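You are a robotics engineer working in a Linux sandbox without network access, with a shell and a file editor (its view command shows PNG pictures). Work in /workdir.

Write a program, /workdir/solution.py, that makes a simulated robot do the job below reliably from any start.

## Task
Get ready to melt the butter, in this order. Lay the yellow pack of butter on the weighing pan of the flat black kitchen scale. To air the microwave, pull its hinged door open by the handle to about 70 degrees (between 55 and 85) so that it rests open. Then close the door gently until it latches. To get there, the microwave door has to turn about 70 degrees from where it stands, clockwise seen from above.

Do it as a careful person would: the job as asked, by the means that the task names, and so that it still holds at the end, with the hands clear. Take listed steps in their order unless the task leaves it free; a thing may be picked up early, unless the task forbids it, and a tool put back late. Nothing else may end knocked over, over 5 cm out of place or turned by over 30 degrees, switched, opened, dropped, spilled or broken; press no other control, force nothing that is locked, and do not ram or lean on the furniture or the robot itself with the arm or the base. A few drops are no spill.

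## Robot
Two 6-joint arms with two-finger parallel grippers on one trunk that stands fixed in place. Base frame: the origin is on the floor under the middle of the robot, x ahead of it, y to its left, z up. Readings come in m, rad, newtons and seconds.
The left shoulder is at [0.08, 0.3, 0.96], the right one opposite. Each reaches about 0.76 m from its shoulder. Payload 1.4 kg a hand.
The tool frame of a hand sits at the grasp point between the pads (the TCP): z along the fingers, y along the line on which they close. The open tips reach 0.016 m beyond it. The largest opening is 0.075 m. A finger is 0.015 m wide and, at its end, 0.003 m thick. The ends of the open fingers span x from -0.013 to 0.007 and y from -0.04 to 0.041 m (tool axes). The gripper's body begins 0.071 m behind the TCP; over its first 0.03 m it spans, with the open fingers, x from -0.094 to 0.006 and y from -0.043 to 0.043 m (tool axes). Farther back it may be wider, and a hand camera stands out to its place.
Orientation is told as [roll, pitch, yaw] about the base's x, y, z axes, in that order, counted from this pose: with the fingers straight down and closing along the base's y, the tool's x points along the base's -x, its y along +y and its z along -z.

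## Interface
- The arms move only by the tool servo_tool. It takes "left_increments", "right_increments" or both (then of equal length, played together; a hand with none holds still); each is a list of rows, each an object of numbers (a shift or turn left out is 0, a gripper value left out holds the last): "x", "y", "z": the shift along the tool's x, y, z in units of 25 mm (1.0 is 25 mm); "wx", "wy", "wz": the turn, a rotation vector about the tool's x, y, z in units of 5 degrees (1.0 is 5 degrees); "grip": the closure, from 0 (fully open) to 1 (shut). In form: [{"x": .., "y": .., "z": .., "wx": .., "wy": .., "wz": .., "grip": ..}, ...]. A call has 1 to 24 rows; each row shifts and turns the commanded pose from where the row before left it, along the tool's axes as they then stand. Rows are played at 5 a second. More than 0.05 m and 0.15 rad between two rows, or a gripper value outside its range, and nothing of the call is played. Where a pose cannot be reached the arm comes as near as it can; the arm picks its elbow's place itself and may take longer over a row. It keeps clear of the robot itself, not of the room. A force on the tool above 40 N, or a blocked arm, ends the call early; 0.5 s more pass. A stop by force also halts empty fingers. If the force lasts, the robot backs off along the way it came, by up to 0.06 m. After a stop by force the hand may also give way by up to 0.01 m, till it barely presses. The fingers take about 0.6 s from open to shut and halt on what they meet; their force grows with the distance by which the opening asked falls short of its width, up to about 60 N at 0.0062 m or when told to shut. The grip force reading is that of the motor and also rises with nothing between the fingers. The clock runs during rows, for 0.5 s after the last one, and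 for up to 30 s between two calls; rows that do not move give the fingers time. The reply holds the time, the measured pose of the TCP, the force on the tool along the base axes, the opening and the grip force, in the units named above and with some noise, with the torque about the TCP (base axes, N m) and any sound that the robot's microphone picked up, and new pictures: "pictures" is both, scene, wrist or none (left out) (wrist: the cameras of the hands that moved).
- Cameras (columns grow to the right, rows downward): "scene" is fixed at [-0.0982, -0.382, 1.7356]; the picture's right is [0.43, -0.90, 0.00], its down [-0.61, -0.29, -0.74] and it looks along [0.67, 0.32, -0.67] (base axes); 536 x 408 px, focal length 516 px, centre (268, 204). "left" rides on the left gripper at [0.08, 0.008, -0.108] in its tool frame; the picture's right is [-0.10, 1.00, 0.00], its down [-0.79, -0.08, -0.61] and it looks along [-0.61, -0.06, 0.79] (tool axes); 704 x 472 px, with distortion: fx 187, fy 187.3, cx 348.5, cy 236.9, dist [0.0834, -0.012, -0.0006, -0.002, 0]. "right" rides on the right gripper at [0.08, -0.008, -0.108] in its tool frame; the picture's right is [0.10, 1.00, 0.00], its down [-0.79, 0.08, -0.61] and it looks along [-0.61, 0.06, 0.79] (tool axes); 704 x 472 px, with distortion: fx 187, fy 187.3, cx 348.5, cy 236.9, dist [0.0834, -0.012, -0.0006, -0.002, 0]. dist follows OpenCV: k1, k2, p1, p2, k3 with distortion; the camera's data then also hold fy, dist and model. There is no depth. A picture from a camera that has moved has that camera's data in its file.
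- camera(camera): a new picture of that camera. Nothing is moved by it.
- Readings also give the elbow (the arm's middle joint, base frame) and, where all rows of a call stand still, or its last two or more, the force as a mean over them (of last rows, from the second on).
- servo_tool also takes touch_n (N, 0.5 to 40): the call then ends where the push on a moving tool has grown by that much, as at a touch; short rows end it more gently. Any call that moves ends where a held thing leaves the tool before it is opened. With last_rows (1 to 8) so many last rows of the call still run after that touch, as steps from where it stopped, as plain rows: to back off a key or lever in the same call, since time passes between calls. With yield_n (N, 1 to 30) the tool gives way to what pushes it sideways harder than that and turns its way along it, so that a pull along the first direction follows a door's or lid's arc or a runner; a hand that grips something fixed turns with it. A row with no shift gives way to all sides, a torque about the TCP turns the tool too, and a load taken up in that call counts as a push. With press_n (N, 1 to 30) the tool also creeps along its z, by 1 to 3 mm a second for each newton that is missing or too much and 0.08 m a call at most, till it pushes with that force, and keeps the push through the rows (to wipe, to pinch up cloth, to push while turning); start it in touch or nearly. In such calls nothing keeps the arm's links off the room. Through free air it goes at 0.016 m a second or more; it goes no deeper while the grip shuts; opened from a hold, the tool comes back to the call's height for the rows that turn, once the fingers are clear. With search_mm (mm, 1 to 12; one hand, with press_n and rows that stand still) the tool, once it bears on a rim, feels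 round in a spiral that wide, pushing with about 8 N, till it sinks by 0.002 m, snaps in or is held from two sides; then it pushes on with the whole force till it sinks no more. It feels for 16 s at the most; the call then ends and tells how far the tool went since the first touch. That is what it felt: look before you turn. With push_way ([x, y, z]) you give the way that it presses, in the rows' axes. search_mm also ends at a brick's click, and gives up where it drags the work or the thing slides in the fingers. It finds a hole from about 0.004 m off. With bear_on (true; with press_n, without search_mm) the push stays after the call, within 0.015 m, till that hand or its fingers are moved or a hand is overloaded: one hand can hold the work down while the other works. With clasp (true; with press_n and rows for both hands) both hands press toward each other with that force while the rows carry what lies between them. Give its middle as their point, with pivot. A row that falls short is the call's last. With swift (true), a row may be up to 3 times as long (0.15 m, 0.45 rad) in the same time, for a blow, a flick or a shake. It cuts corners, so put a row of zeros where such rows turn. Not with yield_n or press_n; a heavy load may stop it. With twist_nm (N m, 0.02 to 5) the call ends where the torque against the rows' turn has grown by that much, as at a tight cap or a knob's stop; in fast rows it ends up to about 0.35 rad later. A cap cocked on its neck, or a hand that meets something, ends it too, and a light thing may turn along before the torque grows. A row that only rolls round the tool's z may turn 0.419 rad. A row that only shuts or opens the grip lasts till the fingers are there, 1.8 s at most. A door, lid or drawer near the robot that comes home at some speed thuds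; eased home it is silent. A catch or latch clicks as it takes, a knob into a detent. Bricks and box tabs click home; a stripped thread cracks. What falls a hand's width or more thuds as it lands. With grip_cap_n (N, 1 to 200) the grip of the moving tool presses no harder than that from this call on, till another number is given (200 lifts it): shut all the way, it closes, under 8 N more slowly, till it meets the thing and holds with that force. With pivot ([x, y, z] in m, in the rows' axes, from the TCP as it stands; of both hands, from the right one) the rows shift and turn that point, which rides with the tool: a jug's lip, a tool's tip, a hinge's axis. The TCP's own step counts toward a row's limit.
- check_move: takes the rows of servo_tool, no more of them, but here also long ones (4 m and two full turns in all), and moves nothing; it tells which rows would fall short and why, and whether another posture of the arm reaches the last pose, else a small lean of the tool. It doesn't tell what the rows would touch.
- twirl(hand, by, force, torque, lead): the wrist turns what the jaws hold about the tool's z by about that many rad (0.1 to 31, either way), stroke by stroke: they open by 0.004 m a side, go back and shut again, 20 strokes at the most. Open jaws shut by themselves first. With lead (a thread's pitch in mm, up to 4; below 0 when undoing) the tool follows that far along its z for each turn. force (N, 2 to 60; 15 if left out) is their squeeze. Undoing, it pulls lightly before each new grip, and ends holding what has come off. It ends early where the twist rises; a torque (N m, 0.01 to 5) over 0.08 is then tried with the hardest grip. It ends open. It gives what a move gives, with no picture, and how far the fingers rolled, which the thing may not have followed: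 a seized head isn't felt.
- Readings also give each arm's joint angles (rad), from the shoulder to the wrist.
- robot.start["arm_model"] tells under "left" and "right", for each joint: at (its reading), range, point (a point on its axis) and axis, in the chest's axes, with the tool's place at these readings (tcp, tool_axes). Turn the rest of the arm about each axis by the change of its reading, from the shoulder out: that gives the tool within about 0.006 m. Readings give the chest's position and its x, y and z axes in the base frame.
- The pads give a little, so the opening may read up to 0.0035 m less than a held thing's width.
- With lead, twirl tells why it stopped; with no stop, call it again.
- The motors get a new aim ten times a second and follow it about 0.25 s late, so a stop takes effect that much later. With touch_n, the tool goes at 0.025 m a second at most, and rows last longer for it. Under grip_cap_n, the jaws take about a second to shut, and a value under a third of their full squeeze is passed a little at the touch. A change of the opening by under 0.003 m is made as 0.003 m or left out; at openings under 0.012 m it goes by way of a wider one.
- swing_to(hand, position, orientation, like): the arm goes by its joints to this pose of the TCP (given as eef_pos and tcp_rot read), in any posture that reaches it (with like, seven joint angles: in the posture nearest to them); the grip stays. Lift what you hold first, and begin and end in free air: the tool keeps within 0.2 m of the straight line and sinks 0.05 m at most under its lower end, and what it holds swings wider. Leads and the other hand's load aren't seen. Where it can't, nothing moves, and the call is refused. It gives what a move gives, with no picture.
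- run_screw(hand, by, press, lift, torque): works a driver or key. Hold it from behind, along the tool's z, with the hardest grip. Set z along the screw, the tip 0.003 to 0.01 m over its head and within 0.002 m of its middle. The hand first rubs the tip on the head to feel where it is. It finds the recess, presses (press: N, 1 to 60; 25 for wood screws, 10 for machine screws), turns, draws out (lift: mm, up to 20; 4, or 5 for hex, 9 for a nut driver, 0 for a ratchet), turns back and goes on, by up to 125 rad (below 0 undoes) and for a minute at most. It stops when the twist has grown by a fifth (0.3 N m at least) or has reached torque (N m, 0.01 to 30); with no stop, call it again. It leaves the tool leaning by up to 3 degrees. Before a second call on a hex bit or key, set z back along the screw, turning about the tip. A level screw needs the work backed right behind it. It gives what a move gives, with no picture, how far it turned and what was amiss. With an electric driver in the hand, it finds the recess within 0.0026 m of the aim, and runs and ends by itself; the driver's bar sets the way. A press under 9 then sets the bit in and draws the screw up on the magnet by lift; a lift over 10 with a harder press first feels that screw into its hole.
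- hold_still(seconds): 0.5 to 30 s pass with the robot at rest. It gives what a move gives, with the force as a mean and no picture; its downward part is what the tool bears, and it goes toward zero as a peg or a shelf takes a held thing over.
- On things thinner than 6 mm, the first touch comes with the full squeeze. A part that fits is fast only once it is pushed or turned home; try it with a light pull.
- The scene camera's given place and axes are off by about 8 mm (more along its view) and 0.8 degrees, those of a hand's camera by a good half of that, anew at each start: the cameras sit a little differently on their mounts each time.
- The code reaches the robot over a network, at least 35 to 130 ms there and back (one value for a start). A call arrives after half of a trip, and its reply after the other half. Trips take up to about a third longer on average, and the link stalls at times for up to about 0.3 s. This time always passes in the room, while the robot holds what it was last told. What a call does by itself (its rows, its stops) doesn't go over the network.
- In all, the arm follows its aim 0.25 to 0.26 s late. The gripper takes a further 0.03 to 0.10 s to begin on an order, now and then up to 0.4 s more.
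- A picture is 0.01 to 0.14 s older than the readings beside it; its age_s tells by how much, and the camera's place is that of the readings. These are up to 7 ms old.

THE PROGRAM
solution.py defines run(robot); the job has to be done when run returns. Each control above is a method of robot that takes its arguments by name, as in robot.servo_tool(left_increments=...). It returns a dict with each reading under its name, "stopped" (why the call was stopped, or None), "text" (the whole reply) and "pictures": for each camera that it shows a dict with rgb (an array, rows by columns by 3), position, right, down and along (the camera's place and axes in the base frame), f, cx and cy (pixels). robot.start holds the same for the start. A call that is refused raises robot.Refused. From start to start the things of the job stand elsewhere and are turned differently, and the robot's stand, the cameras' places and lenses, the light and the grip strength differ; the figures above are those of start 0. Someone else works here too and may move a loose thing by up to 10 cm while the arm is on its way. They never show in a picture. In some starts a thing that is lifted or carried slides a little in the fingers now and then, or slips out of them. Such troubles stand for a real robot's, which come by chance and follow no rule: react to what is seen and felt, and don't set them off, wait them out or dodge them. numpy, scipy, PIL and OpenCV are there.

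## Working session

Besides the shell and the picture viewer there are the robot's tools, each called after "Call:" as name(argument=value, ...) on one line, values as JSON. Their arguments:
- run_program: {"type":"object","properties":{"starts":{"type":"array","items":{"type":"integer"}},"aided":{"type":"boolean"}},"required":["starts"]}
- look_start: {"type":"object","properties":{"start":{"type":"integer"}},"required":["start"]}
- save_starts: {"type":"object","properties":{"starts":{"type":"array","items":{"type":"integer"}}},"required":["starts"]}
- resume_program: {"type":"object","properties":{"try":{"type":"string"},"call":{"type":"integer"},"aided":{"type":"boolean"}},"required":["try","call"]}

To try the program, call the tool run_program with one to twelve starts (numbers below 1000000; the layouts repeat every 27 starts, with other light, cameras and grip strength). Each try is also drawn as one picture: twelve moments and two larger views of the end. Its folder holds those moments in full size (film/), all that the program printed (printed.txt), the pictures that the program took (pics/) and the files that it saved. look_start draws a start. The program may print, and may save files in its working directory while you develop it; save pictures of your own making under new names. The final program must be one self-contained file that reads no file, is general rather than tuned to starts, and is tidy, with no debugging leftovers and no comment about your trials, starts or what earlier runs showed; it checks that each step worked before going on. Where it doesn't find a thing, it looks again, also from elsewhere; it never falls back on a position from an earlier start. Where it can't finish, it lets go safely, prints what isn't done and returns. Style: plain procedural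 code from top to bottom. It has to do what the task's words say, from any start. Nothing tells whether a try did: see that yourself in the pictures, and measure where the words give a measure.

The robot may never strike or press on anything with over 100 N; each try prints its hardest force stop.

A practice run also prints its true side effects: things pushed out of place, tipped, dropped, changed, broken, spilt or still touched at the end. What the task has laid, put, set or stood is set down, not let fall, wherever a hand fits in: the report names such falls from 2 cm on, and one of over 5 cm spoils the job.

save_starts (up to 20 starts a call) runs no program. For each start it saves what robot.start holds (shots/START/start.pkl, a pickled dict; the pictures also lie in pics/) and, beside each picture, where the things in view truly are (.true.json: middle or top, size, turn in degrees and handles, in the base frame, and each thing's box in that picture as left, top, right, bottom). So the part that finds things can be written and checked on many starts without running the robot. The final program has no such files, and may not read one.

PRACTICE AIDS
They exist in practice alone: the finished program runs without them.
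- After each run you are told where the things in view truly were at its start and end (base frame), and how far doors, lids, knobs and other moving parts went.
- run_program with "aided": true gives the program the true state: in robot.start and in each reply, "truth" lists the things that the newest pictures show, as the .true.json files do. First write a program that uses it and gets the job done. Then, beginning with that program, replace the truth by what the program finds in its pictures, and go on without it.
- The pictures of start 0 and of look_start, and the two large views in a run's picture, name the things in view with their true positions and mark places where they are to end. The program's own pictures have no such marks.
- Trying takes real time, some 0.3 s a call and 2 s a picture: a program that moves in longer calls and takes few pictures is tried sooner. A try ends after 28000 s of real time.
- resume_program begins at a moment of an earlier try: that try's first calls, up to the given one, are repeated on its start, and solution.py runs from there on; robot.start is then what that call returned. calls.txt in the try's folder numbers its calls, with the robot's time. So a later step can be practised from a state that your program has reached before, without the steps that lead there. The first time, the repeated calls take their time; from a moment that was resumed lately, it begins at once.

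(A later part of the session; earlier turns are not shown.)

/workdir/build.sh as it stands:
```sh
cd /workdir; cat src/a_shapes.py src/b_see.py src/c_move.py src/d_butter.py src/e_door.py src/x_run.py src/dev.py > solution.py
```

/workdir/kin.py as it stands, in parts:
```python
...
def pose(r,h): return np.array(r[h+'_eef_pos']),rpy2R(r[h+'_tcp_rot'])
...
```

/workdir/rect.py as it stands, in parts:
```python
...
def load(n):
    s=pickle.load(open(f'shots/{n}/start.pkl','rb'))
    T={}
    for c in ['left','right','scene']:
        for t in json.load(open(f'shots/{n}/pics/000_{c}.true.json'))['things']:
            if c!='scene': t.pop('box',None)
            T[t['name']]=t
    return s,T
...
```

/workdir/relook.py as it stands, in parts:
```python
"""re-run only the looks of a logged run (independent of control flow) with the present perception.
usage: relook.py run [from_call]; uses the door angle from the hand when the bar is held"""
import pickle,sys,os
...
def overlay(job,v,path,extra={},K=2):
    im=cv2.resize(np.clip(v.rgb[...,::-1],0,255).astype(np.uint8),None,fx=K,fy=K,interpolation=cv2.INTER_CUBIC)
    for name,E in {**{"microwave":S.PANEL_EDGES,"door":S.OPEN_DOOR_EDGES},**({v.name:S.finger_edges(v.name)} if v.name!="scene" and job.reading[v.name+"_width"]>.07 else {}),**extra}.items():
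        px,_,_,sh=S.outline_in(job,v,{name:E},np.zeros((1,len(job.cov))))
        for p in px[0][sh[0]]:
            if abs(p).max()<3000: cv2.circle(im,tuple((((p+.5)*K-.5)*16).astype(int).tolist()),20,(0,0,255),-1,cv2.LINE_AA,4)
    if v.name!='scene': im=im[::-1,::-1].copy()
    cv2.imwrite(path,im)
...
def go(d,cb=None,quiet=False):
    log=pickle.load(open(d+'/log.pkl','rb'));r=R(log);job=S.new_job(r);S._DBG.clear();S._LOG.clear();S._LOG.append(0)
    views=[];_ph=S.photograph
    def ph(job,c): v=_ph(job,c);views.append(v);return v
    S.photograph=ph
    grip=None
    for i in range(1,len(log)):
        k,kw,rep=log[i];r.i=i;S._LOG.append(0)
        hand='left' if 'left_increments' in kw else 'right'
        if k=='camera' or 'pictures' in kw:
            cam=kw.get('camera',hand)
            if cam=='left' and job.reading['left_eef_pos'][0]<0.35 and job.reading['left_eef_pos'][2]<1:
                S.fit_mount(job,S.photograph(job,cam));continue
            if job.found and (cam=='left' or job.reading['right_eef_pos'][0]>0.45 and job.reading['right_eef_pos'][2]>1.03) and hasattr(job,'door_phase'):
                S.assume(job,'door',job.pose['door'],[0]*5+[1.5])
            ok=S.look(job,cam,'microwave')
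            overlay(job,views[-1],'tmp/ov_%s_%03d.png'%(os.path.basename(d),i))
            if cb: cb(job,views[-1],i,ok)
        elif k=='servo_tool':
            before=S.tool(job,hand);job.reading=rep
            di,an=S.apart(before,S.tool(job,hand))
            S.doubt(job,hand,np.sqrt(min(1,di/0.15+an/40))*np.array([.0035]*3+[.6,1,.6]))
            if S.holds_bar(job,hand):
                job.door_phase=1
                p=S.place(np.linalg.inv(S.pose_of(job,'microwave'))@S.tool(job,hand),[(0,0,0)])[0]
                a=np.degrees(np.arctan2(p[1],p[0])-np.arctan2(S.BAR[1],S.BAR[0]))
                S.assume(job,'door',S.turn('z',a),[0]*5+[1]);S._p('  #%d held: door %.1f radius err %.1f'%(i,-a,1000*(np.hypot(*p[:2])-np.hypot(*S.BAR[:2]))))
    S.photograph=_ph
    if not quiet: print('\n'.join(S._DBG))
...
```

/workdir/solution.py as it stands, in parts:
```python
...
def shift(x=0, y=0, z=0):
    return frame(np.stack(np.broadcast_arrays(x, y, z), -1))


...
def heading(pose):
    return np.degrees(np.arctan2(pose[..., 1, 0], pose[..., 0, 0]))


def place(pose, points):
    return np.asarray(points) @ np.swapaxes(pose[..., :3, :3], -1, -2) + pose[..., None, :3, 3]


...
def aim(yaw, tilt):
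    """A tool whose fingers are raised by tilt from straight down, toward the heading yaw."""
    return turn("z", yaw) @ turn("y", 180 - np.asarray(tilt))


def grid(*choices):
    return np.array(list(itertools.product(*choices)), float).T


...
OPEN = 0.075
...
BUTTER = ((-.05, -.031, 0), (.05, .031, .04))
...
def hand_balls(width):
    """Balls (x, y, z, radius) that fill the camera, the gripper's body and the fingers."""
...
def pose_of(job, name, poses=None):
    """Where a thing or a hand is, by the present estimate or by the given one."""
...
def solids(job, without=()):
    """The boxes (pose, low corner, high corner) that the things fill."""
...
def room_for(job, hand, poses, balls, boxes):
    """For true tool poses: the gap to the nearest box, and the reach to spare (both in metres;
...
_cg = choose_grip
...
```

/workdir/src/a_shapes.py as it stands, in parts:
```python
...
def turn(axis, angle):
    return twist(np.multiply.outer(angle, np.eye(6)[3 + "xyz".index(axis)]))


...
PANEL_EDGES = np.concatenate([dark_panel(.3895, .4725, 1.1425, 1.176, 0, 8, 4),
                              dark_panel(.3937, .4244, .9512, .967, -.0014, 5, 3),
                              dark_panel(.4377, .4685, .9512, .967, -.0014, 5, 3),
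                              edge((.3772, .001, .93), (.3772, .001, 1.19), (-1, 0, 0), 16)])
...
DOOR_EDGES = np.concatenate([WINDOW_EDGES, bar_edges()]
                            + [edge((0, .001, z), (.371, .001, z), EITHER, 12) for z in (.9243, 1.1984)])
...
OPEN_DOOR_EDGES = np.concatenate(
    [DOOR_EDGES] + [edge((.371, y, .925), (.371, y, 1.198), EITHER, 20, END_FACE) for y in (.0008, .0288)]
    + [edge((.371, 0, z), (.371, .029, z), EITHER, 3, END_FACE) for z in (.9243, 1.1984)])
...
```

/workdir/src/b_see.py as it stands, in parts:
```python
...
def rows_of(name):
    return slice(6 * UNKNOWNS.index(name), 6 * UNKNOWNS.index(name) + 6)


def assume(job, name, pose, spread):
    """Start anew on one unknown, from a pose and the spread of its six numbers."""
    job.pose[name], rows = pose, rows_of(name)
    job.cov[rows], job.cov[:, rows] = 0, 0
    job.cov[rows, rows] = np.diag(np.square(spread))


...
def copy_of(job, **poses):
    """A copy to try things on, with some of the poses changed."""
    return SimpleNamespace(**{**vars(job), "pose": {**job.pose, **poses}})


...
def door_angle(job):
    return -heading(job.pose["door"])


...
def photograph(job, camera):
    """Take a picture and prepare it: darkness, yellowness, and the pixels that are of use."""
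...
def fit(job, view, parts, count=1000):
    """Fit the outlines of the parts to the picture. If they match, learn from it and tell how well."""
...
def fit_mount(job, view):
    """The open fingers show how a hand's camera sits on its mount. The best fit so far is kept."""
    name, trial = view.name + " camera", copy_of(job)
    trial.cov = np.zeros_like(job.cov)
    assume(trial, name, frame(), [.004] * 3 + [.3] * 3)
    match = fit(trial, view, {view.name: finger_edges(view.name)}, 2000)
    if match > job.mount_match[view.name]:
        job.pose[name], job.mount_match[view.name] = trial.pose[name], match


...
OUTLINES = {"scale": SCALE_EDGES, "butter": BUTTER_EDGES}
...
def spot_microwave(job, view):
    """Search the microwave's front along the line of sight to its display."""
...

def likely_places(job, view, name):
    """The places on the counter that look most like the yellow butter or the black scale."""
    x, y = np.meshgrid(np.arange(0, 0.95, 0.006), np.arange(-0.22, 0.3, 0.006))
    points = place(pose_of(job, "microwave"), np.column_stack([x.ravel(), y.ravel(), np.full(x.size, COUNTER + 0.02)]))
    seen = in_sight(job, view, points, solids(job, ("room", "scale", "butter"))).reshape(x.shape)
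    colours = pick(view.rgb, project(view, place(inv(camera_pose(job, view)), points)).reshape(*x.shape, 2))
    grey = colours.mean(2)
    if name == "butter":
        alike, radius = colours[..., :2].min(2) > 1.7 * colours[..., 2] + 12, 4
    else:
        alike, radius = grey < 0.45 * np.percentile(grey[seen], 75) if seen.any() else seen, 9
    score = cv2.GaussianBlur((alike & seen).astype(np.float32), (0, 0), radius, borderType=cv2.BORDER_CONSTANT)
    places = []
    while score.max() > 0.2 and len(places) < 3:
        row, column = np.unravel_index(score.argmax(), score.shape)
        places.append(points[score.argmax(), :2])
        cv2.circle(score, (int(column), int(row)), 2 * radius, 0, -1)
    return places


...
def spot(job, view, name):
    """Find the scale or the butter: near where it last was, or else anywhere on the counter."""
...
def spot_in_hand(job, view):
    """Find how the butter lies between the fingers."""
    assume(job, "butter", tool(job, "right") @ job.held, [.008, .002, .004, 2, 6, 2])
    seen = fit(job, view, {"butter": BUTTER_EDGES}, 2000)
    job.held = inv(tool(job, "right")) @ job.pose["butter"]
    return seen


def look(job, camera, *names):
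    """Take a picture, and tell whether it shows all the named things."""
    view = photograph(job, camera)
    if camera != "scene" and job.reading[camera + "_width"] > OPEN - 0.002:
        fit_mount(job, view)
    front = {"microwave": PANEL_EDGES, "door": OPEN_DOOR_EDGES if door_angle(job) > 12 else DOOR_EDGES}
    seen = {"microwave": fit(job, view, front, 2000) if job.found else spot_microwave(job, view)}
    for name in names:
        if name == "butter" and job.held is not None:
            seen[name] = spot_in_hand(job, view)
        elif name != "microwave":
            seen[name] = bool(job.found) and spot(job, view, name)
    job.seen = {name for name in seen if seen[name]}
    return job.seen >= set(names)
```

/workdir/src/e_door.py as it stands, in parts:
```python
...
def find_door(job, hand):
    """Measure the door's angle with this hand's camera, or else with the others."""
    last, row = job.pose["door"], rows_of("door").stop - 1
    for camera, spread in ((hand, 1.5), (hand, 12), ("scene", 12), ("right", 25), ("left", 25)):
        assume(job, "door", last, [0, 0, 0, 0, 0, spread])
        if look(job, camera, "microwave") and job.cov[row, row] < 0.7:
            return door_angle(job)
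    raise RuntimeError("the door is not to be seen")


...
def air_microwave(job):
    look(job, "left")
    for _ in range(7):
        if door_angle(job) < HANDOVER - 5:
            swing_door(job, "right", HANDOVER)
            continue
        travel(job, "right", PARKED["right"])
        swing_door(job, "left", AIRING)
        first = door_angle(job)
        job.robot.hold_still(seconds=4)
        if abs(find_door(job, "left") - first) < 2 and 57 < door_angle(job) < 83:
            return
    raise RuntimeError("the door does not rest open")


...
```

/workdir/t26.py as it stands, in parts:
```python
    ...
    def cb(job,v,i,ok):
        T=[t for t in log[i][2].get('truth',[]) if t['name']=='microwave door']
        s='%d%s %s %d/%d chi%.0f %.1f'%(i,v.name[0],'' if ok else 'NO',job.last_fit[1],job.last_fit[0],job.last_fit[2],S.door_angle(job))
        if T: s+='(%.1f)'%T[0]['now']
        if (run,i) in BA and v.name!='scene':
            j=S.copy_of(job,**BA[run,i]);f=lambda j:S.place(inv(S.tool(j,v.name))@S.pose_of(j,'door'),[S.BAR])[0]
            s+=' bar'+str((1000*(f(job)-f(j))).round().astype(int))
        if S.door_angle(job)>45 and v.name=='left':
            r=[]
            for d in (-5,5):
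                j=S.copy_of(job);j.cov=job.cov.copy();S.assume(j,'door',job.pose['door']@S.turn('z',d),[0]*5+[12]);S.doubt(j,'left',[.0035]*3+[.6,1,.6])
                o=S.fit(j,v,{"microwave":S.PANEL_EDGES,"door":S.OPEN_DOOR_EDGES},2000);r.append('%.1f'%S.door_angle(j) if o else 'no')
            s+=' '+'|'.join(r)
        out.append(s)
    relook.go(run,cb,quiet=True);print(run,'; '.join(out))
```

```bash
cd /workdir; python - <<'E'
s=open('src/b_see.py').read()
s=s.replace('''    return SimpleNamespace(**{**vars(job), "pose": {**job.pose, **poses}})''','''    return SimpleNamespace(**{**vars(job), "pose": {**job.pose, **poses}, "cov": job.cov.copy()})''')
s=s.replace("    trial.cov = np.zeros_like(job.cov)\n","    trial.cov[:] = 0\n")
s=s.replace('''def likely_places(''','''def fit_front(job, view):
    door = OPEN_DOOR_EDGES if door_angle(job) > 12 else DOOR_EDGES
    return fit(job, view, {"microwave": PANEL_EDGES, "door": door}, 2000)


def spot_door(job, view):
    """Fit the microwave's front with the door at one angle after the other, the nearest first."""
    row, last = rows_of("door").stop - 1, door_angle(job)
    best, best_match = None, 0.72
    for angle in sorted(np.arange(last % 4 - 4, 100, 4), key=lambda angle: abs(angle - last)):
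        trial = copy_of(job)
        assume(trial, "door", turn("z", -angle), [0] * 5 + [1.5])
        match = fit_front(trial, view)
        if match > best_match and trial.cov[row, row] < 0.7:
            best, best_match = trial, match
        if best and best_match > 0.86 - 0.005 * abs(angle - last):
            job.pose, job.cov = best.pose, best.cov
            return True
    return False


def likely_places(''')
a=s.index('    front = {"microwave": PANEL_EDGES');b=s.index('    job.seen = ')
s=s[:a]+'''    if "door" in names:
        seen = {"door": spot_door(job, view)}
    else:
        seen = {"microwave": fit_front(job, view) if job.found else spot_microwave(job, view)}
    for name in names:
        if name == "butter" and job.held is not None:
            seen[name] = spot_in_hand(job, view)
        elif name in OUTLINES:
            seen[name] = spot(job, view, name)
'''+s[b:]
open('src/b_see.py','w').write(s)
s=open('src/e_door.py').read()
a=s.index('    last, row = job.pose["door"]');b=s.index('    raise RuntimeError("the door is not to be seen")')
s=s[:a]+'''    for camera in (hand, "scene", "left" if hand == "right" else "right"):
        if look(job, camera, "door"):
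            return door_angle(job)
'''+s[b:]
s=s.replace('''    look(job, "left")
''','''    fit_mount(job, photograph(job, "left"))
''')
open('src/e_door.py','w').write(s)
s=open('relook.py').read()
a=s.index("            if job.found and (cam=='left'");b=s.index("            overlay(job,views")
s=s[:a]+"            ok=S.look(job,cam,'door' if hasattr(job,'door_phase') and (cam!='right' or job.reading['right_eef_pos'][0]>0.45) else 'microwave')\n"+s[b:]
s=s.replace("job.reading['left_eef_pos'][0]<0.35 and job.reading['left_eef_pos'][2]<1","not hasattr(job,'door_phase')")
open('relook.py','w').write(s)
s=open('t26.py').read()
s=s.replace("for d in (-5,5)","for d in (-5.3,6.1,19)").replace("o=S.fit(j,v,{\"microwave\":S.PANEL_EDGES,\"door\":S.OPEN_DOOR_EDGES},2000)","o=S.spot_door(j,v)").replace("    relook.go(run,cb,quiet=True);print(run,'; '.join(out))","    relook.go(run,cb,quiet=True);print(run,'; '.join(o for o in out if '|' in o or 'NO' in o and int(o.split()[0][:-1])>45))")
open('t26.py','w').write(s)
E
sh build.sh; cat fake.py; sed -n 1,200p kinsim.py; (python t26.py runs/010_start0  runs/010_start22 runs/009_start11 > tmp/a.txt & python t26.py runs/009_start8 > tmp/b.txt; wait; cat tmp/a.txt tmp/b.txt)
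```

```text
import numpy as np,pickle,time
import solution as S
from plan import truth
class Rb: pass
def mk(n):
    r=Rb();r.start=pickle.load(open(f'shots/{n}/start.pkl','rb'));job=S.new_job(r)
    M,B,K=truth(n);job.pose['microwave']=M@S.shift(S.DISPLAY[0]);job.pose['butter']=B;job.pose['scale']=K
    job.found={'microwave','door','scale','butter'};return job
"""kinematic dry run of the whole program: true state in place of pictures"""
import numpy as np,pickle,sys,time,warnings;warnings.simplefilter("ignore")
import solution as S
from plan import truth
from scipy.spatial.transform import Rotation
inv=np.linalg.inv
class Sim:
    class Refused(Exception): pass
    def __init__(s,n,seed,move):
        s.rng=np.random.default_rng(seed);st=pickle.load(open(f'shots/{n}/start.pkl','rb'));st['text']='';st['stopped']=None
        s.start=st;s.M,s.B,s.K=truth(n);s.th=0;s.held=None;s.bar=None
        j=S.new_job(s);s.T={h:S.read_tool(j,h) for h in('left','right')};s.w={h:.075 for h in s.T}
        s.err={h:S.twist(s.rng.normal(size=6)*([.004]*3+[2.2]*3)) for h in s.T}
        s.worst={};s.phase='';s.maxth=0;s.calls=0
        if move:
            for _ in range(1000):
                a=s.rng.uniform(0,6.3);B=S.shift(*(s.rng.uniform(.03,.1)*np.array([np.cos(a),np.sin(a)])))@s.B@S.turn('z',s.rng.uniform(-15,15))
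                c=S.place(inv(s.M)@B,S.grid((-.05,0,.05),(-.031,0,.031),(0,)).T);k=S.place(inv(s.K)@B,S.grid((-.05,0,.05),(-.031,0,.031),(0,)).T)
                if c[:,1].min()>-.21 and not((c[:,0]<.495)&(c[:,1]>-.012)).any() and not((abs(k[:,0])<.09)&(abs(k[:,1])<.115)).any() and c[:,0].max()<.72: s.B=B;break
    def world(s):
        j=S.new_job(s);j.pose.update(microwave=s.M@S.shift(S.DISPLAY[0]),butter=s.B,scale=s.K,door=S.turn('z',-s.th),**s.err);j.found={'microwave','door','scale','butter'};return j
    def hold_still(s,**k): return s.reply()
    def reply(s,text=''):
        r={'text':text,'stopped':None,'time':0}
        for h,T in s.T.items(): r.update({h+'_eef_pos':T[:3,3].tolist(),h+'_tcp_rot':Rotation.from_matrix((T@inv(S.aim(0,0)))[:3,:3]).as_euler('xyz').tolist(),h+'_width':s.w[h],h+'_force':0,h+'_grip_force':0})
        return r
    def servo_tool(s,**k):
        h='left' if 'left_increments' in k else 'right';text='';s.calls+=1
        for row in k[h+'_increments']:
            s.T[h]=s.T[h]@S.twist(np.array([row.get(a,0) for a in('x','y','z','wx','wy','wz')])*([.025]*3+[5]*3));T=s.T[h]@s.err[h]
            if 'grip' in row:
                s.w[h]=.075*(1-row['grip']);s.held=s.bar=None
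                if row['grip']==1:
                    if np.linalg.norm((inv(s.B)@T)[:3,3])<.05: s.w[h]=.0617;s.held=inv(T)@s.B
                    else: s.w[h]=.012;s.bar=inv(T)@s.M@S.turn('z',-s.th)@S.shift(*S.BAR[:2],T[2,3])
            if s.held is not None: s.B=T@s.held
            if s.bar is not None:
                x,y=(inv(s.M)@T@s.bar)[:2,3];th=max(0,np.degrees(np.arctan2(S.BAR[1],S.BAR[0])-np.arctan2(y,x)))
                if s.th>.3>=th: text='click'
                s.th=th;s.maxth=max(s.maxth,th)
            j=s.world();fn=[f.f_code.co_name for f in frames() if f.f_code.co_name in('travel','find_microwave','take_butter','set_butter_down','swing_door')][0]
            wo=['butter'] if s.held is not None or fn in('take_butter','set_butter_down') else ['handle'] if fn=='swing_door' else []
            g,r=S.room_for(j,h,T[None],S.hand_balls(s.w[h]),S.solids(j,wo));key=fn[:6]+h[0]
            if s.held is not None and fn=='travel':
                key='carry';j.held=s.held;j.reading=s.reply();g,r=S.room_for(j,h,T[None],S.laden(j,h),S.solids(j,wo))
            o=s.worst.get(key,(1,1));s.worst[key]=(min(o[0],g[0]),min(o[1],r[0]))
        return s.reply(text)
def frames():
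    f=sys._getframe()
    while f: yield f;f=f.f_back
def look(job,cam,*names):
    s=job.robot;s=getattr(s,'_r',s);w=s.world()
    for k in ('microwave','door',*names)+((cam,) if cam!='scene' and names else ()): job.pose[k]=w.pose[k];job.found.add(k)
    if job.held is not None and 'butter' in names: job.held=inv(S.tool(job,'right'))@s.B
    job.cov*=0;job.seen=set(names);return True
S.look=look
if __name__=='__main__':
    seed,move=int(sys.argv[1]),int(sys.argv[2])
    if move: S.air_microwave=S.shut_microwave=lambda j:None
    for n in map(int,sys.argv[3:]):
        s=Sim(n,seed*100+n,move);t=time.time();print(n,end=' ');S.print=lambda m:print(m[:4] if m[0]=='D' else m,end=' ')
        S._run0(s);print('th %.0f calls %d'%(s.maxth,s.calls),' '.join('%s %.0f/%.0f'%(k,v[0]*1000,v[1]*1000) for k,v in s.worst.items()),'%.0fs'%(time.time()-t),flush=True)
runs/010_start0 69l  127/130 chi2 65.6(65.7) bar[ 0 -1  1] 65.8|65.2|65.5; 71l  127/130 chi2 65.7(65.7) bar[ 0 -1  1] 65.8|65.3|65.5; 73l  127/130 chi2 65.5(65.7) bar[0 0 1] 65.7|65.2|65.1; 77l  127/130 chi2 65.6(65.7) bar[0 0 1] 71.8|65.2|65.4
runs/010_start22 62l  97/104 chi2 68.2(68.3) bar[ 0 -1  1] 68.4|67.7|67.6; 64l  97/104 chi2 68.2(68.3) bar[ 0 -1  1] 68.4|67.8|68.0; 66l  97/104 chi2 68.3(68.3) bar[0 0 1] 68.3|67.8|67.8; 70l  97/104 chi2 68.2(68.3) bar[0 0 1] 68.2|67.7|67.7
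runs/009_start11 67l  100/105 chi2 69.0 69.3|68.1|68.5; 69l  100/105 chi2 68.6 68.7|68.3|68.3; 71l  100/105 chi2 68.6 68.6|68.1|68.3; 75l  100/105 chi2 68.5 73.1|68.0|68.2; 76l  100/105 chi2 68.5 73.2|68.1|68.3; 84l  100/105 chi2 68.4 68.5|67.9|67.8; 88l  100/105 chi2 68.4 68.5|68.0|68.2; 92l  100/105 chi2 68.3 68.5|67.9|68.2; 99l  100/105 chi2 67.7 67.8|67.1|67.4; 101l  100/105 chi2 67.7 67.7|67.3|67.5; 105l  100/105 chi2 67.5 72.0|67.5|67.4
runs/009_start8 79l  114/126 chi2 60.7 60.9|60.4|60.7; 81l  114/126 chi2 60.4 60.5|60.6|60.5; 84l  114/126 chi2 60.4 60.9|60.3|60.2; 88l  114/126 chi2 60.6 60.7|60.5|60.5; 94l  114/126 chi2 60.5 60.7|60.2|60.4; 96l  114/126 chi2 60.6 61.0|60.3|60.2; 98l  114/126 chi2 60.6 60.7|60.3|60.2; 102l  114/126 chi2 60.6 60.6|60.4|60.4; 108l  114/126 chi2 60.6 61.0|60.3|60.2; 111l  114/126 chi2 60.6 60.6|60.4|60.6; 114l  114/126 chi2 60.5 60.7|60.4|60.4; 123l  114/126 chi2 53.3 53.6|52.7|52.7; 125l  114/126 chi2 52.9 52.9|52.6|52.7; 129l  114/126 chi2 53.0 53.3|52.6|52.8
```

```bash
cd /workdir; cat > t27.py <<'E'
"""sample moved butter; record best grip cost"""
import numpy as np,pickle,sys,time,warnings;warnings.simplefilter("ignore")
import solution as S,fake
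inv=np.linalg.inv
def moved(job,rng):
    M=S.pose_of(job,'microwave');B0=job.pose['butter'];K=job.pose['scale']
    for _ in range(1000):
        a=rng.uniform(0,6.3);B=S.shift(*(rng.uniform(.05,.1)*np.array([np.cos(a),np.sin(a)])))@B0
        g=S.grid((-.05,0,.05),(-.031,0,.031),(0,)).T;c=S.place(inv(M)@B,g);k=S.place(inv(K)@B,g)
        if c[:,1].min()>-.2 and not((c[:,0]<.49)&(c[:,1]>-.006)).any() and not((abs(k[:,0])<.09)&(abs(k[:,1])<.115)).any() and c[:,0].max()<.72: return B
if __name__=='__main__':
    seed=int(sys.argv[1]);out=[]
    for n in range(27):
        for k in range(3):
            job=fake.mk(n);B=moved(job,np.random.default_rng([seed,n,k]))
            if B is None: continue
            job.pose['butter']=B
            try: S._cg(job)
            except RuntimeError: pass
            out.append((n,B,job.last_grip))
    pickle.dump(out,open('tmp/moved%d.pkl'%seed,'wb'))
E
time (python t27.py 1 & python t27.py 2; wait); python - <<'E'
import pickle,numpy as np,solution as S,fake
A=pickle.load(open('tmp/moved1.pkl','rb'))+pickle.load(open('tmp/moved2.pkl','rb'))
c=np.array([g[3] for n,B,g in A]);print(len(c),[(t,(c>t).sum()) for t in(6,10,15,20,30,100)])
for n,B,g in sorted(A,key=lambda a:-a[2][3]):
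    if g[3]>12:
        L=np.linalg.inv(S.pose_of(fake.mk(n),'microwave'))@B
        print(n,'base',B[:2,3].round(3),'%.0f'%((S.heading(B)+90)%180-90),'M',L[:2,3].round(3),'%.0f'%(S.heading(L)%180),g[0],'gap %.0f reach %.0f cost %.0f'%(1000*g[1].min(),1000*g[2].min(),g[3]))
E
```

```text
Still running in the background as job /tmp/bash_jobs.1000/b8afb56edfd9 (pid 3310).
```

```bash
cd /workdir; for r in 0 22 18; do echo == $r; grep -E "settle|grip" runs/010_start$r/dbg.txt | sed 's/ *settle off/o/; s/ *settled/S/; s/  */ /g; s/\[ /[/' | cut -c1-150 | tr '\n' ' ' | sed 's/\(S [A-Za-z]* [0-9.]* \[[^]]*\]\)/\1\n/g' | awk 'length>62' | cut -c1-420; done
```

```text
== 0
  butter grip ([180.0, 45.0, -10.0, 0.0, -0.01, 0.029], array([0.0061, 0.0061, 0.0158, 0.0321]), array([0.0546, 0.0481, 0.0572, 0.056 ]), 6.64770655203 o [2.9 -0.7 -4.3 0.2 0.5 0.8] S True 0.005 [0.2 0.3 0.8 -0.3 0.2 -0.3]
 o [-5.6 -2.6 -1.9 0.2 -0.8 -0.6] o [0.9 -0.5 1.9 0.1 0.1 -0.3] o [0.8 1.6 2.1 -0.1 0.1 0.2] o [2.9 1.6 1.5 -0.4 0.5 0.3] S True 0.002 [1.8 -0.1 1.5 -0.3 0.1 0.2]
 o [-1.1 -0.6 -5.6 -0.3 -0. -0.2] o [-4.1 -0.7 -1.4 0.6 -0.7 -0.4] S True 0.002 [-0.4 -0.9 0.9 0.2 -0.2 -0. ]
 o [9.6 4.3 4.8 -0.9 1.5 0.4] o [8.8 3.1 3.6 -0.7 1.6 0.6] o [6.5 1.8 4.1 -0.3 1.2 0.3] o [5.2 1.3 4.2 -0.2 0.8 0.2] S True 0.004 [2.7 0.4 2.3 0. 0.4 0.1]
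 o [-7.6 2.6 -4.3 0.7 -2.6 0.1] S True 0.005 [-1.9 0. 0.2 -0.7 -0.7 -0.1]
  bar grip right ([13.0, 0.0, 1.065, 0.0], 27, array([0., 0., 0., 0.]), 0.0, 0.00010346608651092534, 0.06677013275317766) o [-8.3 -4.7 -4.1 -0.7 -1.3 -0.1] S True 0.005 [-1.5 1.3 -0.2 -0. -0. 0.3]
 o [-2.2 0.8 -2.1 0.3 -0.3 0.2] S True 0.003 [0.5 0. -0.3 -0.2 0.3 -0.2]
  bar grip left ([16.0, 0.0, 1.025, 0.0], 66, array([0.0018, 0.0425, 0.0237, 0. , 0.0033, 0.1286, 0.4279, 3.0266, 112.0164]), 0.0, 0.0, 2.0279192240687 S True 0.005 [0. 2.7 -3.1 -0.3 0.5 -0.4]
 o [-3.2 -4.3 0.1 0.1 -0.6 -0.2] o [-2.7 0.2 1.4 -0.1 -0.6 -0.1] S True 0.003 [-0.1 -0.2 0.7 0.2 0.1 -0. ]
 o [1.7 0.1 -2.5 -0.1 0.3 0.1] S True 0.003 [0.1 -0.3 -0.1 -0.1 0.1 0.1]
  bar grip left ([16.0, 0.0, 1.025, 0.0], 27, array([0.3563, 0.0078, 0.0451, 0.0014]), 0.0, 0.0, 0.956319809633869) S True 0.005 [-2.1 2.8 -0.8 0.5 -0.1 -0.1]
 o [-7.5 -2.3 -3.5 0.1 -1. 0.1] S True 0.003 [0.5 -0.1 0.8 0.1 -0. 0. ]
 o [-3.5 -2.3 -5. -0.1 -1.8 0. ] S True 0.005 [1.1 0.3 1.1 0.1 0.1 -0.2]
  bar grip right ([13.0, 0.0, 1.065, 0.0], 0, array([0., 0., 0., 0.]), 0.0, 0.0, 0.06666666666666674) S True 0.005 [1.1 -4.4 -1.6 -0.4 0.3 -0.4]
== 22
  butter grip ([180.0, 55.0, 0.0, 0.0, -0.01, 0.024], array([0.0115, 0.0234, 0.0429, 0.076 ]), array([0.1622, 0.1553, 0.1682, 0.1696]), 2.0967286177721 o [-4.3 -5.5 -3.4 0.7 -0.2 0.4] S True 0.005 [1.1 1. 0. -0.2 0.2 -0.3]
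 o [2.5 1.1 -0.1 -0.3 0.4 -0.5] S True 0.002 [0.4 0.9 0.5 -0.2 -0.1 0.2]
 o [12.5 1.1 5.5 -0.2 1.9 0.3] o [12.2 0.8 3.8 -0.2 2.5 0.1] o [5.9 0.8 1.1 -0. 1.3 0. ] S True 0.004 [0.2 0.2 -0.7 -0.1 0. -0.1]
 o [-13.3 3.8 -2.4 0.1 -1.5 1.5] S True 0.005 [-3.9 -0.3 -0.4 -0.1 -0.6 0.1]
  bar grip right ([52.0, 8.0, 1.065, 0.008], 27, array([2.6232, 0.0229, 0. , 0.2373]), 0.0, 0.0, 4.556537471271942) o [-5.1 -1.8 -6.3 0.1 0.5 0.1] S True 0.005 [-0.7 0.5 0.1 -0.1 0.2 0. ]
 o [-2.9 4.1 -1. 0.1 -0.9 -0. ] S True 0.003 [0.1 -1.4 0.4 -0.4 -0. -0.2]
 o [15.5 1.2 -0.8 -0.2 2. -0.2] S True 0.003 [-2.6 0.1 1.4 0.2 -0.9 0.2]
  bar grip left ([10.0, 8.0, 1.045, 0.0], 68, array([0.1456, 0.0444, 0.0704, 0.0094, 0.0018, 0. , 0. , 0.1193, 0.9415]), 0.0, 0.0, 1.445559673045933) S True 0.005 [-1.7 4. -2.3 -0.5 0.4 0.2]
 o [-6.2 -2.2 0.2 0.7 -0.9 0.4] S True 0.003 [0.8 -1.1 0.4 0.3 -0.2 -0. ]
  bar grip left ([10.0, 8.0, 1.045, 0.0], 27, array([0.0453, 0.0426, 0.061 , 0.002 ]), 0.0, 0.0, 0.8609602413281171) S True 0.005 [-1.9 0.1 -0.2 -0.1 -0.3 -0.1]
 o [-15.5 -1.1 -2.4 0.4 -1.2 0.7] S True 0.003 [2.1 -0.5 -0.3 -0.2 0.2 -0.3]
  bar grip right ([52.0, 8.0, 1.065, 0.008], 0, array([0.2802, 0. , 0.0008, 2.3515]), 0.0, 0.0, 4.284826089745511) S True 0.005 [0.9 -1. -2.9 -0.3 0.5 -0.1]
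 o [-3.9 2. -1.2 0.1 -0.5 -0.2] S True 0.003 [-0.3 0.6 0.4 -0.1 -0.2 0.1]
 o [2.5 4.6 -0.6 0.2 -1.4 0.2] S True 0.005 [-1. -0.1 -4.9 0.2 -0.9 -0.1]
== 18
  butter grip ([180.0, 50.0, 0.0, 0.0, -0.01, 0.029], array([0.0117, 0.011 , 0.0335, 0.0588]), array([0.1416, 0.1339, 0.1411, 0.136 ]), 2.0926346407797 o [-3.8 -3.5 -3.4 -0.4 0.1 -0. ] S True 0.005 [1.2 -0.5 0.7 0.4 -0.1 -0.1]
 o [-0.4 2.7 -1. 0.2 0.2 -0.3] S True 0.002 [-0.4 1.1 1.4 0. -0.1 0.1]
 o [12.2 -1.8 5.8 0.4 1.4 -0.6] o [12.3 -1.1 2.8 0.2 2.5 -1. ] o [4.7 -1.4 2.1 0.1 1.1 -0.4] o [-4.1 1.1 -0.6 -0.3 -0.7 0.4] S True 0.004 [-4.9 1.2 -0.5 -0.3 -1. 0.4]
 o [0.6 -3.4 -1.6 0.5 -0.1 1.7] S True 0.005 [1.1 -1.5 -1.4 -0.1 -0.1 0.3]
 o [13. 2.9 4.6 -0.2 2. -0.5] S True 0.005 [2.4 1.5 -0.8 -0.3 0.6 -0.2]
  bar grip right ([16.0, 0.0, 1.065, 0.0], 27, array([0. , 0. , 0. , 0.0014]), 0.0, 0.0, 0.06802763693824675) o [-6.6 -3.1 -0.8 0.1 -0.2 -0.1] S True 0.005 [1.6 -0.1 0.4 0.1 -0. -0.2]
 o [-2.8 1. -3.3 -0.1 -0.3 0.1] S True 0.003 [0.5 -0. 0.4 -0. -0. 0.1]
  bar grip left ([19.0, 0.0, 1.025, 0.0], 62, array([0.0146, 0.0454, 0.0095, 0.0435, 0.3921, 4.9582, 114.9141, 130.5226, 151.8512]), 0.0, 0.0, 2.992115 S True 0.003 [-0. 0.2 -2.2 -0.4 -0.6 -0.2]
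  bar grip left ([25.0, 0.0, 1.025, 0.008], 27, array([0.2793, 0. , 0. , 0. ]), 0.0, 0.0, 2.212681699417773) S True 0.005 [0.3 2.1 0.5 0.3 0.1 0.6]
```

```bash
cat /tmp/bash_jobs.1000/b8afb56edfd9/stdout | cut -c1-170
```

```text
162 [(6, 26), (10, 13), (15, 6), (20, 2), (30, 2), (100, 2)]
3 base [ 0.754 -0.088] 4 M [ 0.291 -0.077] 139 [180.0, 55.0, 15.0, -8.0, -0.03, 0.029] gap 5 reach -10 cost 121
3 base [ 0.751 -0.034] 4 M [ 0.256 -0.117] 139 [180.0, 60.0, 10.0, 0.0, -0.03, 0.029] gap 9 reach -12 cost 117
6 base [ 0.573 -0.317] 85 M [ 0.483 -0.042] 40 [0.0, 40.0, 20.0, 8.0, 0.0, 0.029] gap 0 reach 23 cost 17
17 base [ 0.647 -0.192] 54 M [ 0.341 -0.079] 9 [0.0, 50.0, -15.0, -8.0, -0.03, 0.029] gap 2 reach 76 cost 17
19 base [ 0.635 -0.209] -72 M [ 0.363 -0.075] 63 [0.0, 55.0, 20.0, 8.0, 0.01, 0.029] gap 2 reach 10 cost 16
21 base [ 0.619 -0.257] 35 M [ 0.408 -0.052] 170 [0.0, 50.0, -20.0, -8.0, 0.0, 0.029] gap 1 reach 107 cost 15
19 base [ 0.616 -0.198] -72 M [ 0.368 -0.096] 63 [0.0, 55.0, 20.0, 8.0, 0.0, 0.029] gap 2 reach 14 cost 15
6 base [ 0.559 -0.34 ] 85 M [ 0.508 -0.036] 40 [0.0, 35.0, 15.0, 8.0, -0.01, 0.029] gap 3 reach 9 cost 13
24 base [ 0.661 -0.204] 39 M [ 0.44  -0.061] 174 [180.0, 45.0, -15.0, 0.0, -0.02, 0.029] gap 3 reach 51 cost 12
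6 base [ 0.574 -0.274] 85 M [ 0.451 -0.072] 40 [180.0, 30.0, -15.0, -8.0, 0.0, 0.029] gap 3 reach 23 cost 12
21 base [ 0.666 -0.203] 35 M [ 0.336 -0.058] 170 [0.0, 55.0, -5.0, -8.0, -0.01, 0.029] gap 1 reach 67 cost 12
25 base [ 0.691 -0.186] -55 M [ 0.305 -0.101] 80 [180.0, 60.0, 15.0, 8.0, 0.0, 0.029] gap 6 reach 5 cost 12
```

```bash
cd /workdir; cat > t28.py <<'E'
import numpy as np,pickle,sys,time,warnings;warnings.simplefilter("ignore")
import solution as S,fake,kinsim
from solution import *
inv=np.linalg.inv
A=pickle.load(open('tmp/moved1.pkl','rb'))+pickle.load(open('tmp/moved2.pkl','rb'))
cases=[(14,shift(.727,-.139,.91)@turn('z',132))]+[(n,B) for n,B,g in A if g[3]>15]+[(n,kinsim.Sim(n,s*100+n,1).B) for s,n in((1,17),(1,25),(2,0),(2,3))]
pickle.dump(cases,open('tmp/hard.pkl','wb'))
for n,B in cases:
    job=fake.mk(n);job.pose['butter']=B;rng=np.random.default_rng(0)
    lo=np.array([-20,-35,-18,-.046,.018]);hi=np.array([75,35,18,.03,.036]);res=[]
    for e in(0,180):
        X=rng.uniform(lo,hi,(3000,5))
        for it in range(5):
            tilt,lean,skew,along,height=X.T
            grips=turn('z',e)@shift(along,0,height)@turn('z',skew)@turn('x',lean)@aim(0,tilt);poses=B@grips
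            gap,reach=room_for(job,'right',np.stack([poses,poses@shift(z=-.03)]),hand_balls(OPEN),solids(job,['butter']))
            gb,_=room_for(job,'right',poses,hand_balls(OPEN),[(B,*BUTTER)])
            m=np.minimum(np.minimum(gap.min(0),.7*reach.min(0)),gb+.006);o=np.argsort(-m)[:30];best=(m[o[0]],e,X[o[0]].round(3),gap[:,o[0]].min(),reach[:,o[0]].min(),gb[o[0]])
            X=np.clip(np.repeat(X[o],30,0)+rng.normal(size=(900,5))*(hi-lo)*.1/(it+1),lo,hi)
        res.append(best)
    b=max(res,key=lambda r:r[0]);L=inv(pose_of(job,'microwave'))@B
    print(n,B[:2,3].round(3),'%.0f'%((heading(B)+90)%180-90),'M',L[:2,3].round(3),'%.0f'%(heading(L)%180),b[1],b[2],'gap %.0f reach %.0f own %.0f'%tuple(1000*np.array(b[3:])))
E
python t28.py
```

```text
14 [ 0.727 -0.139] -48 M [ 0.297 -0.059] 87 180 [75.     5.407 12.583 -0.046  0.024] gap 9 reach 12 own 2
3 [ 0.751 -0.034] 4 M [ 0.256 -0.117] 139 180 [75.    -0.037  0.056 -0.046  0.035] gap 16 reach 42 own 6
17 [ 0.647 -0.192] 54 M [ 0.341 -0.079] 9 0 [ 50.572 -10.234 -12.512  -0.034   0.036] gap 7 reach 79 own 1
21 [ 0.619 -0.257] 35 M [ 0.408 -0.052] 170 0 [ 26.612 -19.323  18.     -0.046   0.036] gap 7 reach 68 own 1
3 [ 0.754 -0.088] 4 M [ 0.291 -0.077] 139 180 [ 58.318  13.327 -10.286  -0.046   0.034] gap 11 reach 16 own 4
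6 [ 0.573 -0.317] 85 M [ 0.483 -0.042] 40 180 [ -0.861 -13.271   2.352   0.028   0.034] gap 9 reach 12 own 2
19 [ 0.635 -0.209] -72 M [ 0.363 -0.075] 63 0 [74.049  3.911 15.603 -0.023  0.026] gap 9 reach 10 own 1
17 [ 0.709 -0.143] 66 M [ 0.263 -0.07 ] 21 0 [ 57.201 -17.42  -16.585   0.026   0.035] gap 4 reach 8 own -2
25 [ 0.665 -0.207] -70 M [ 0.338 -0.106] 65 180 [72.822  6.592 14.618  0.012  0.035] gap 9 reach 12 own 1
0 [ 0.726 -0.154] 38 M [ 0.259 -0.049] 173 180 [ 53.173 -25.974  -0.176   0.007   0.034] gap 4 reach 11 own -2
3 [ 0.759 -0.057] 11 M [ 0.266 -0.095] 146 180 [ 71.702  17.612 -12.299  -0.046   0.036] gap 10 reach 46 own 4
```

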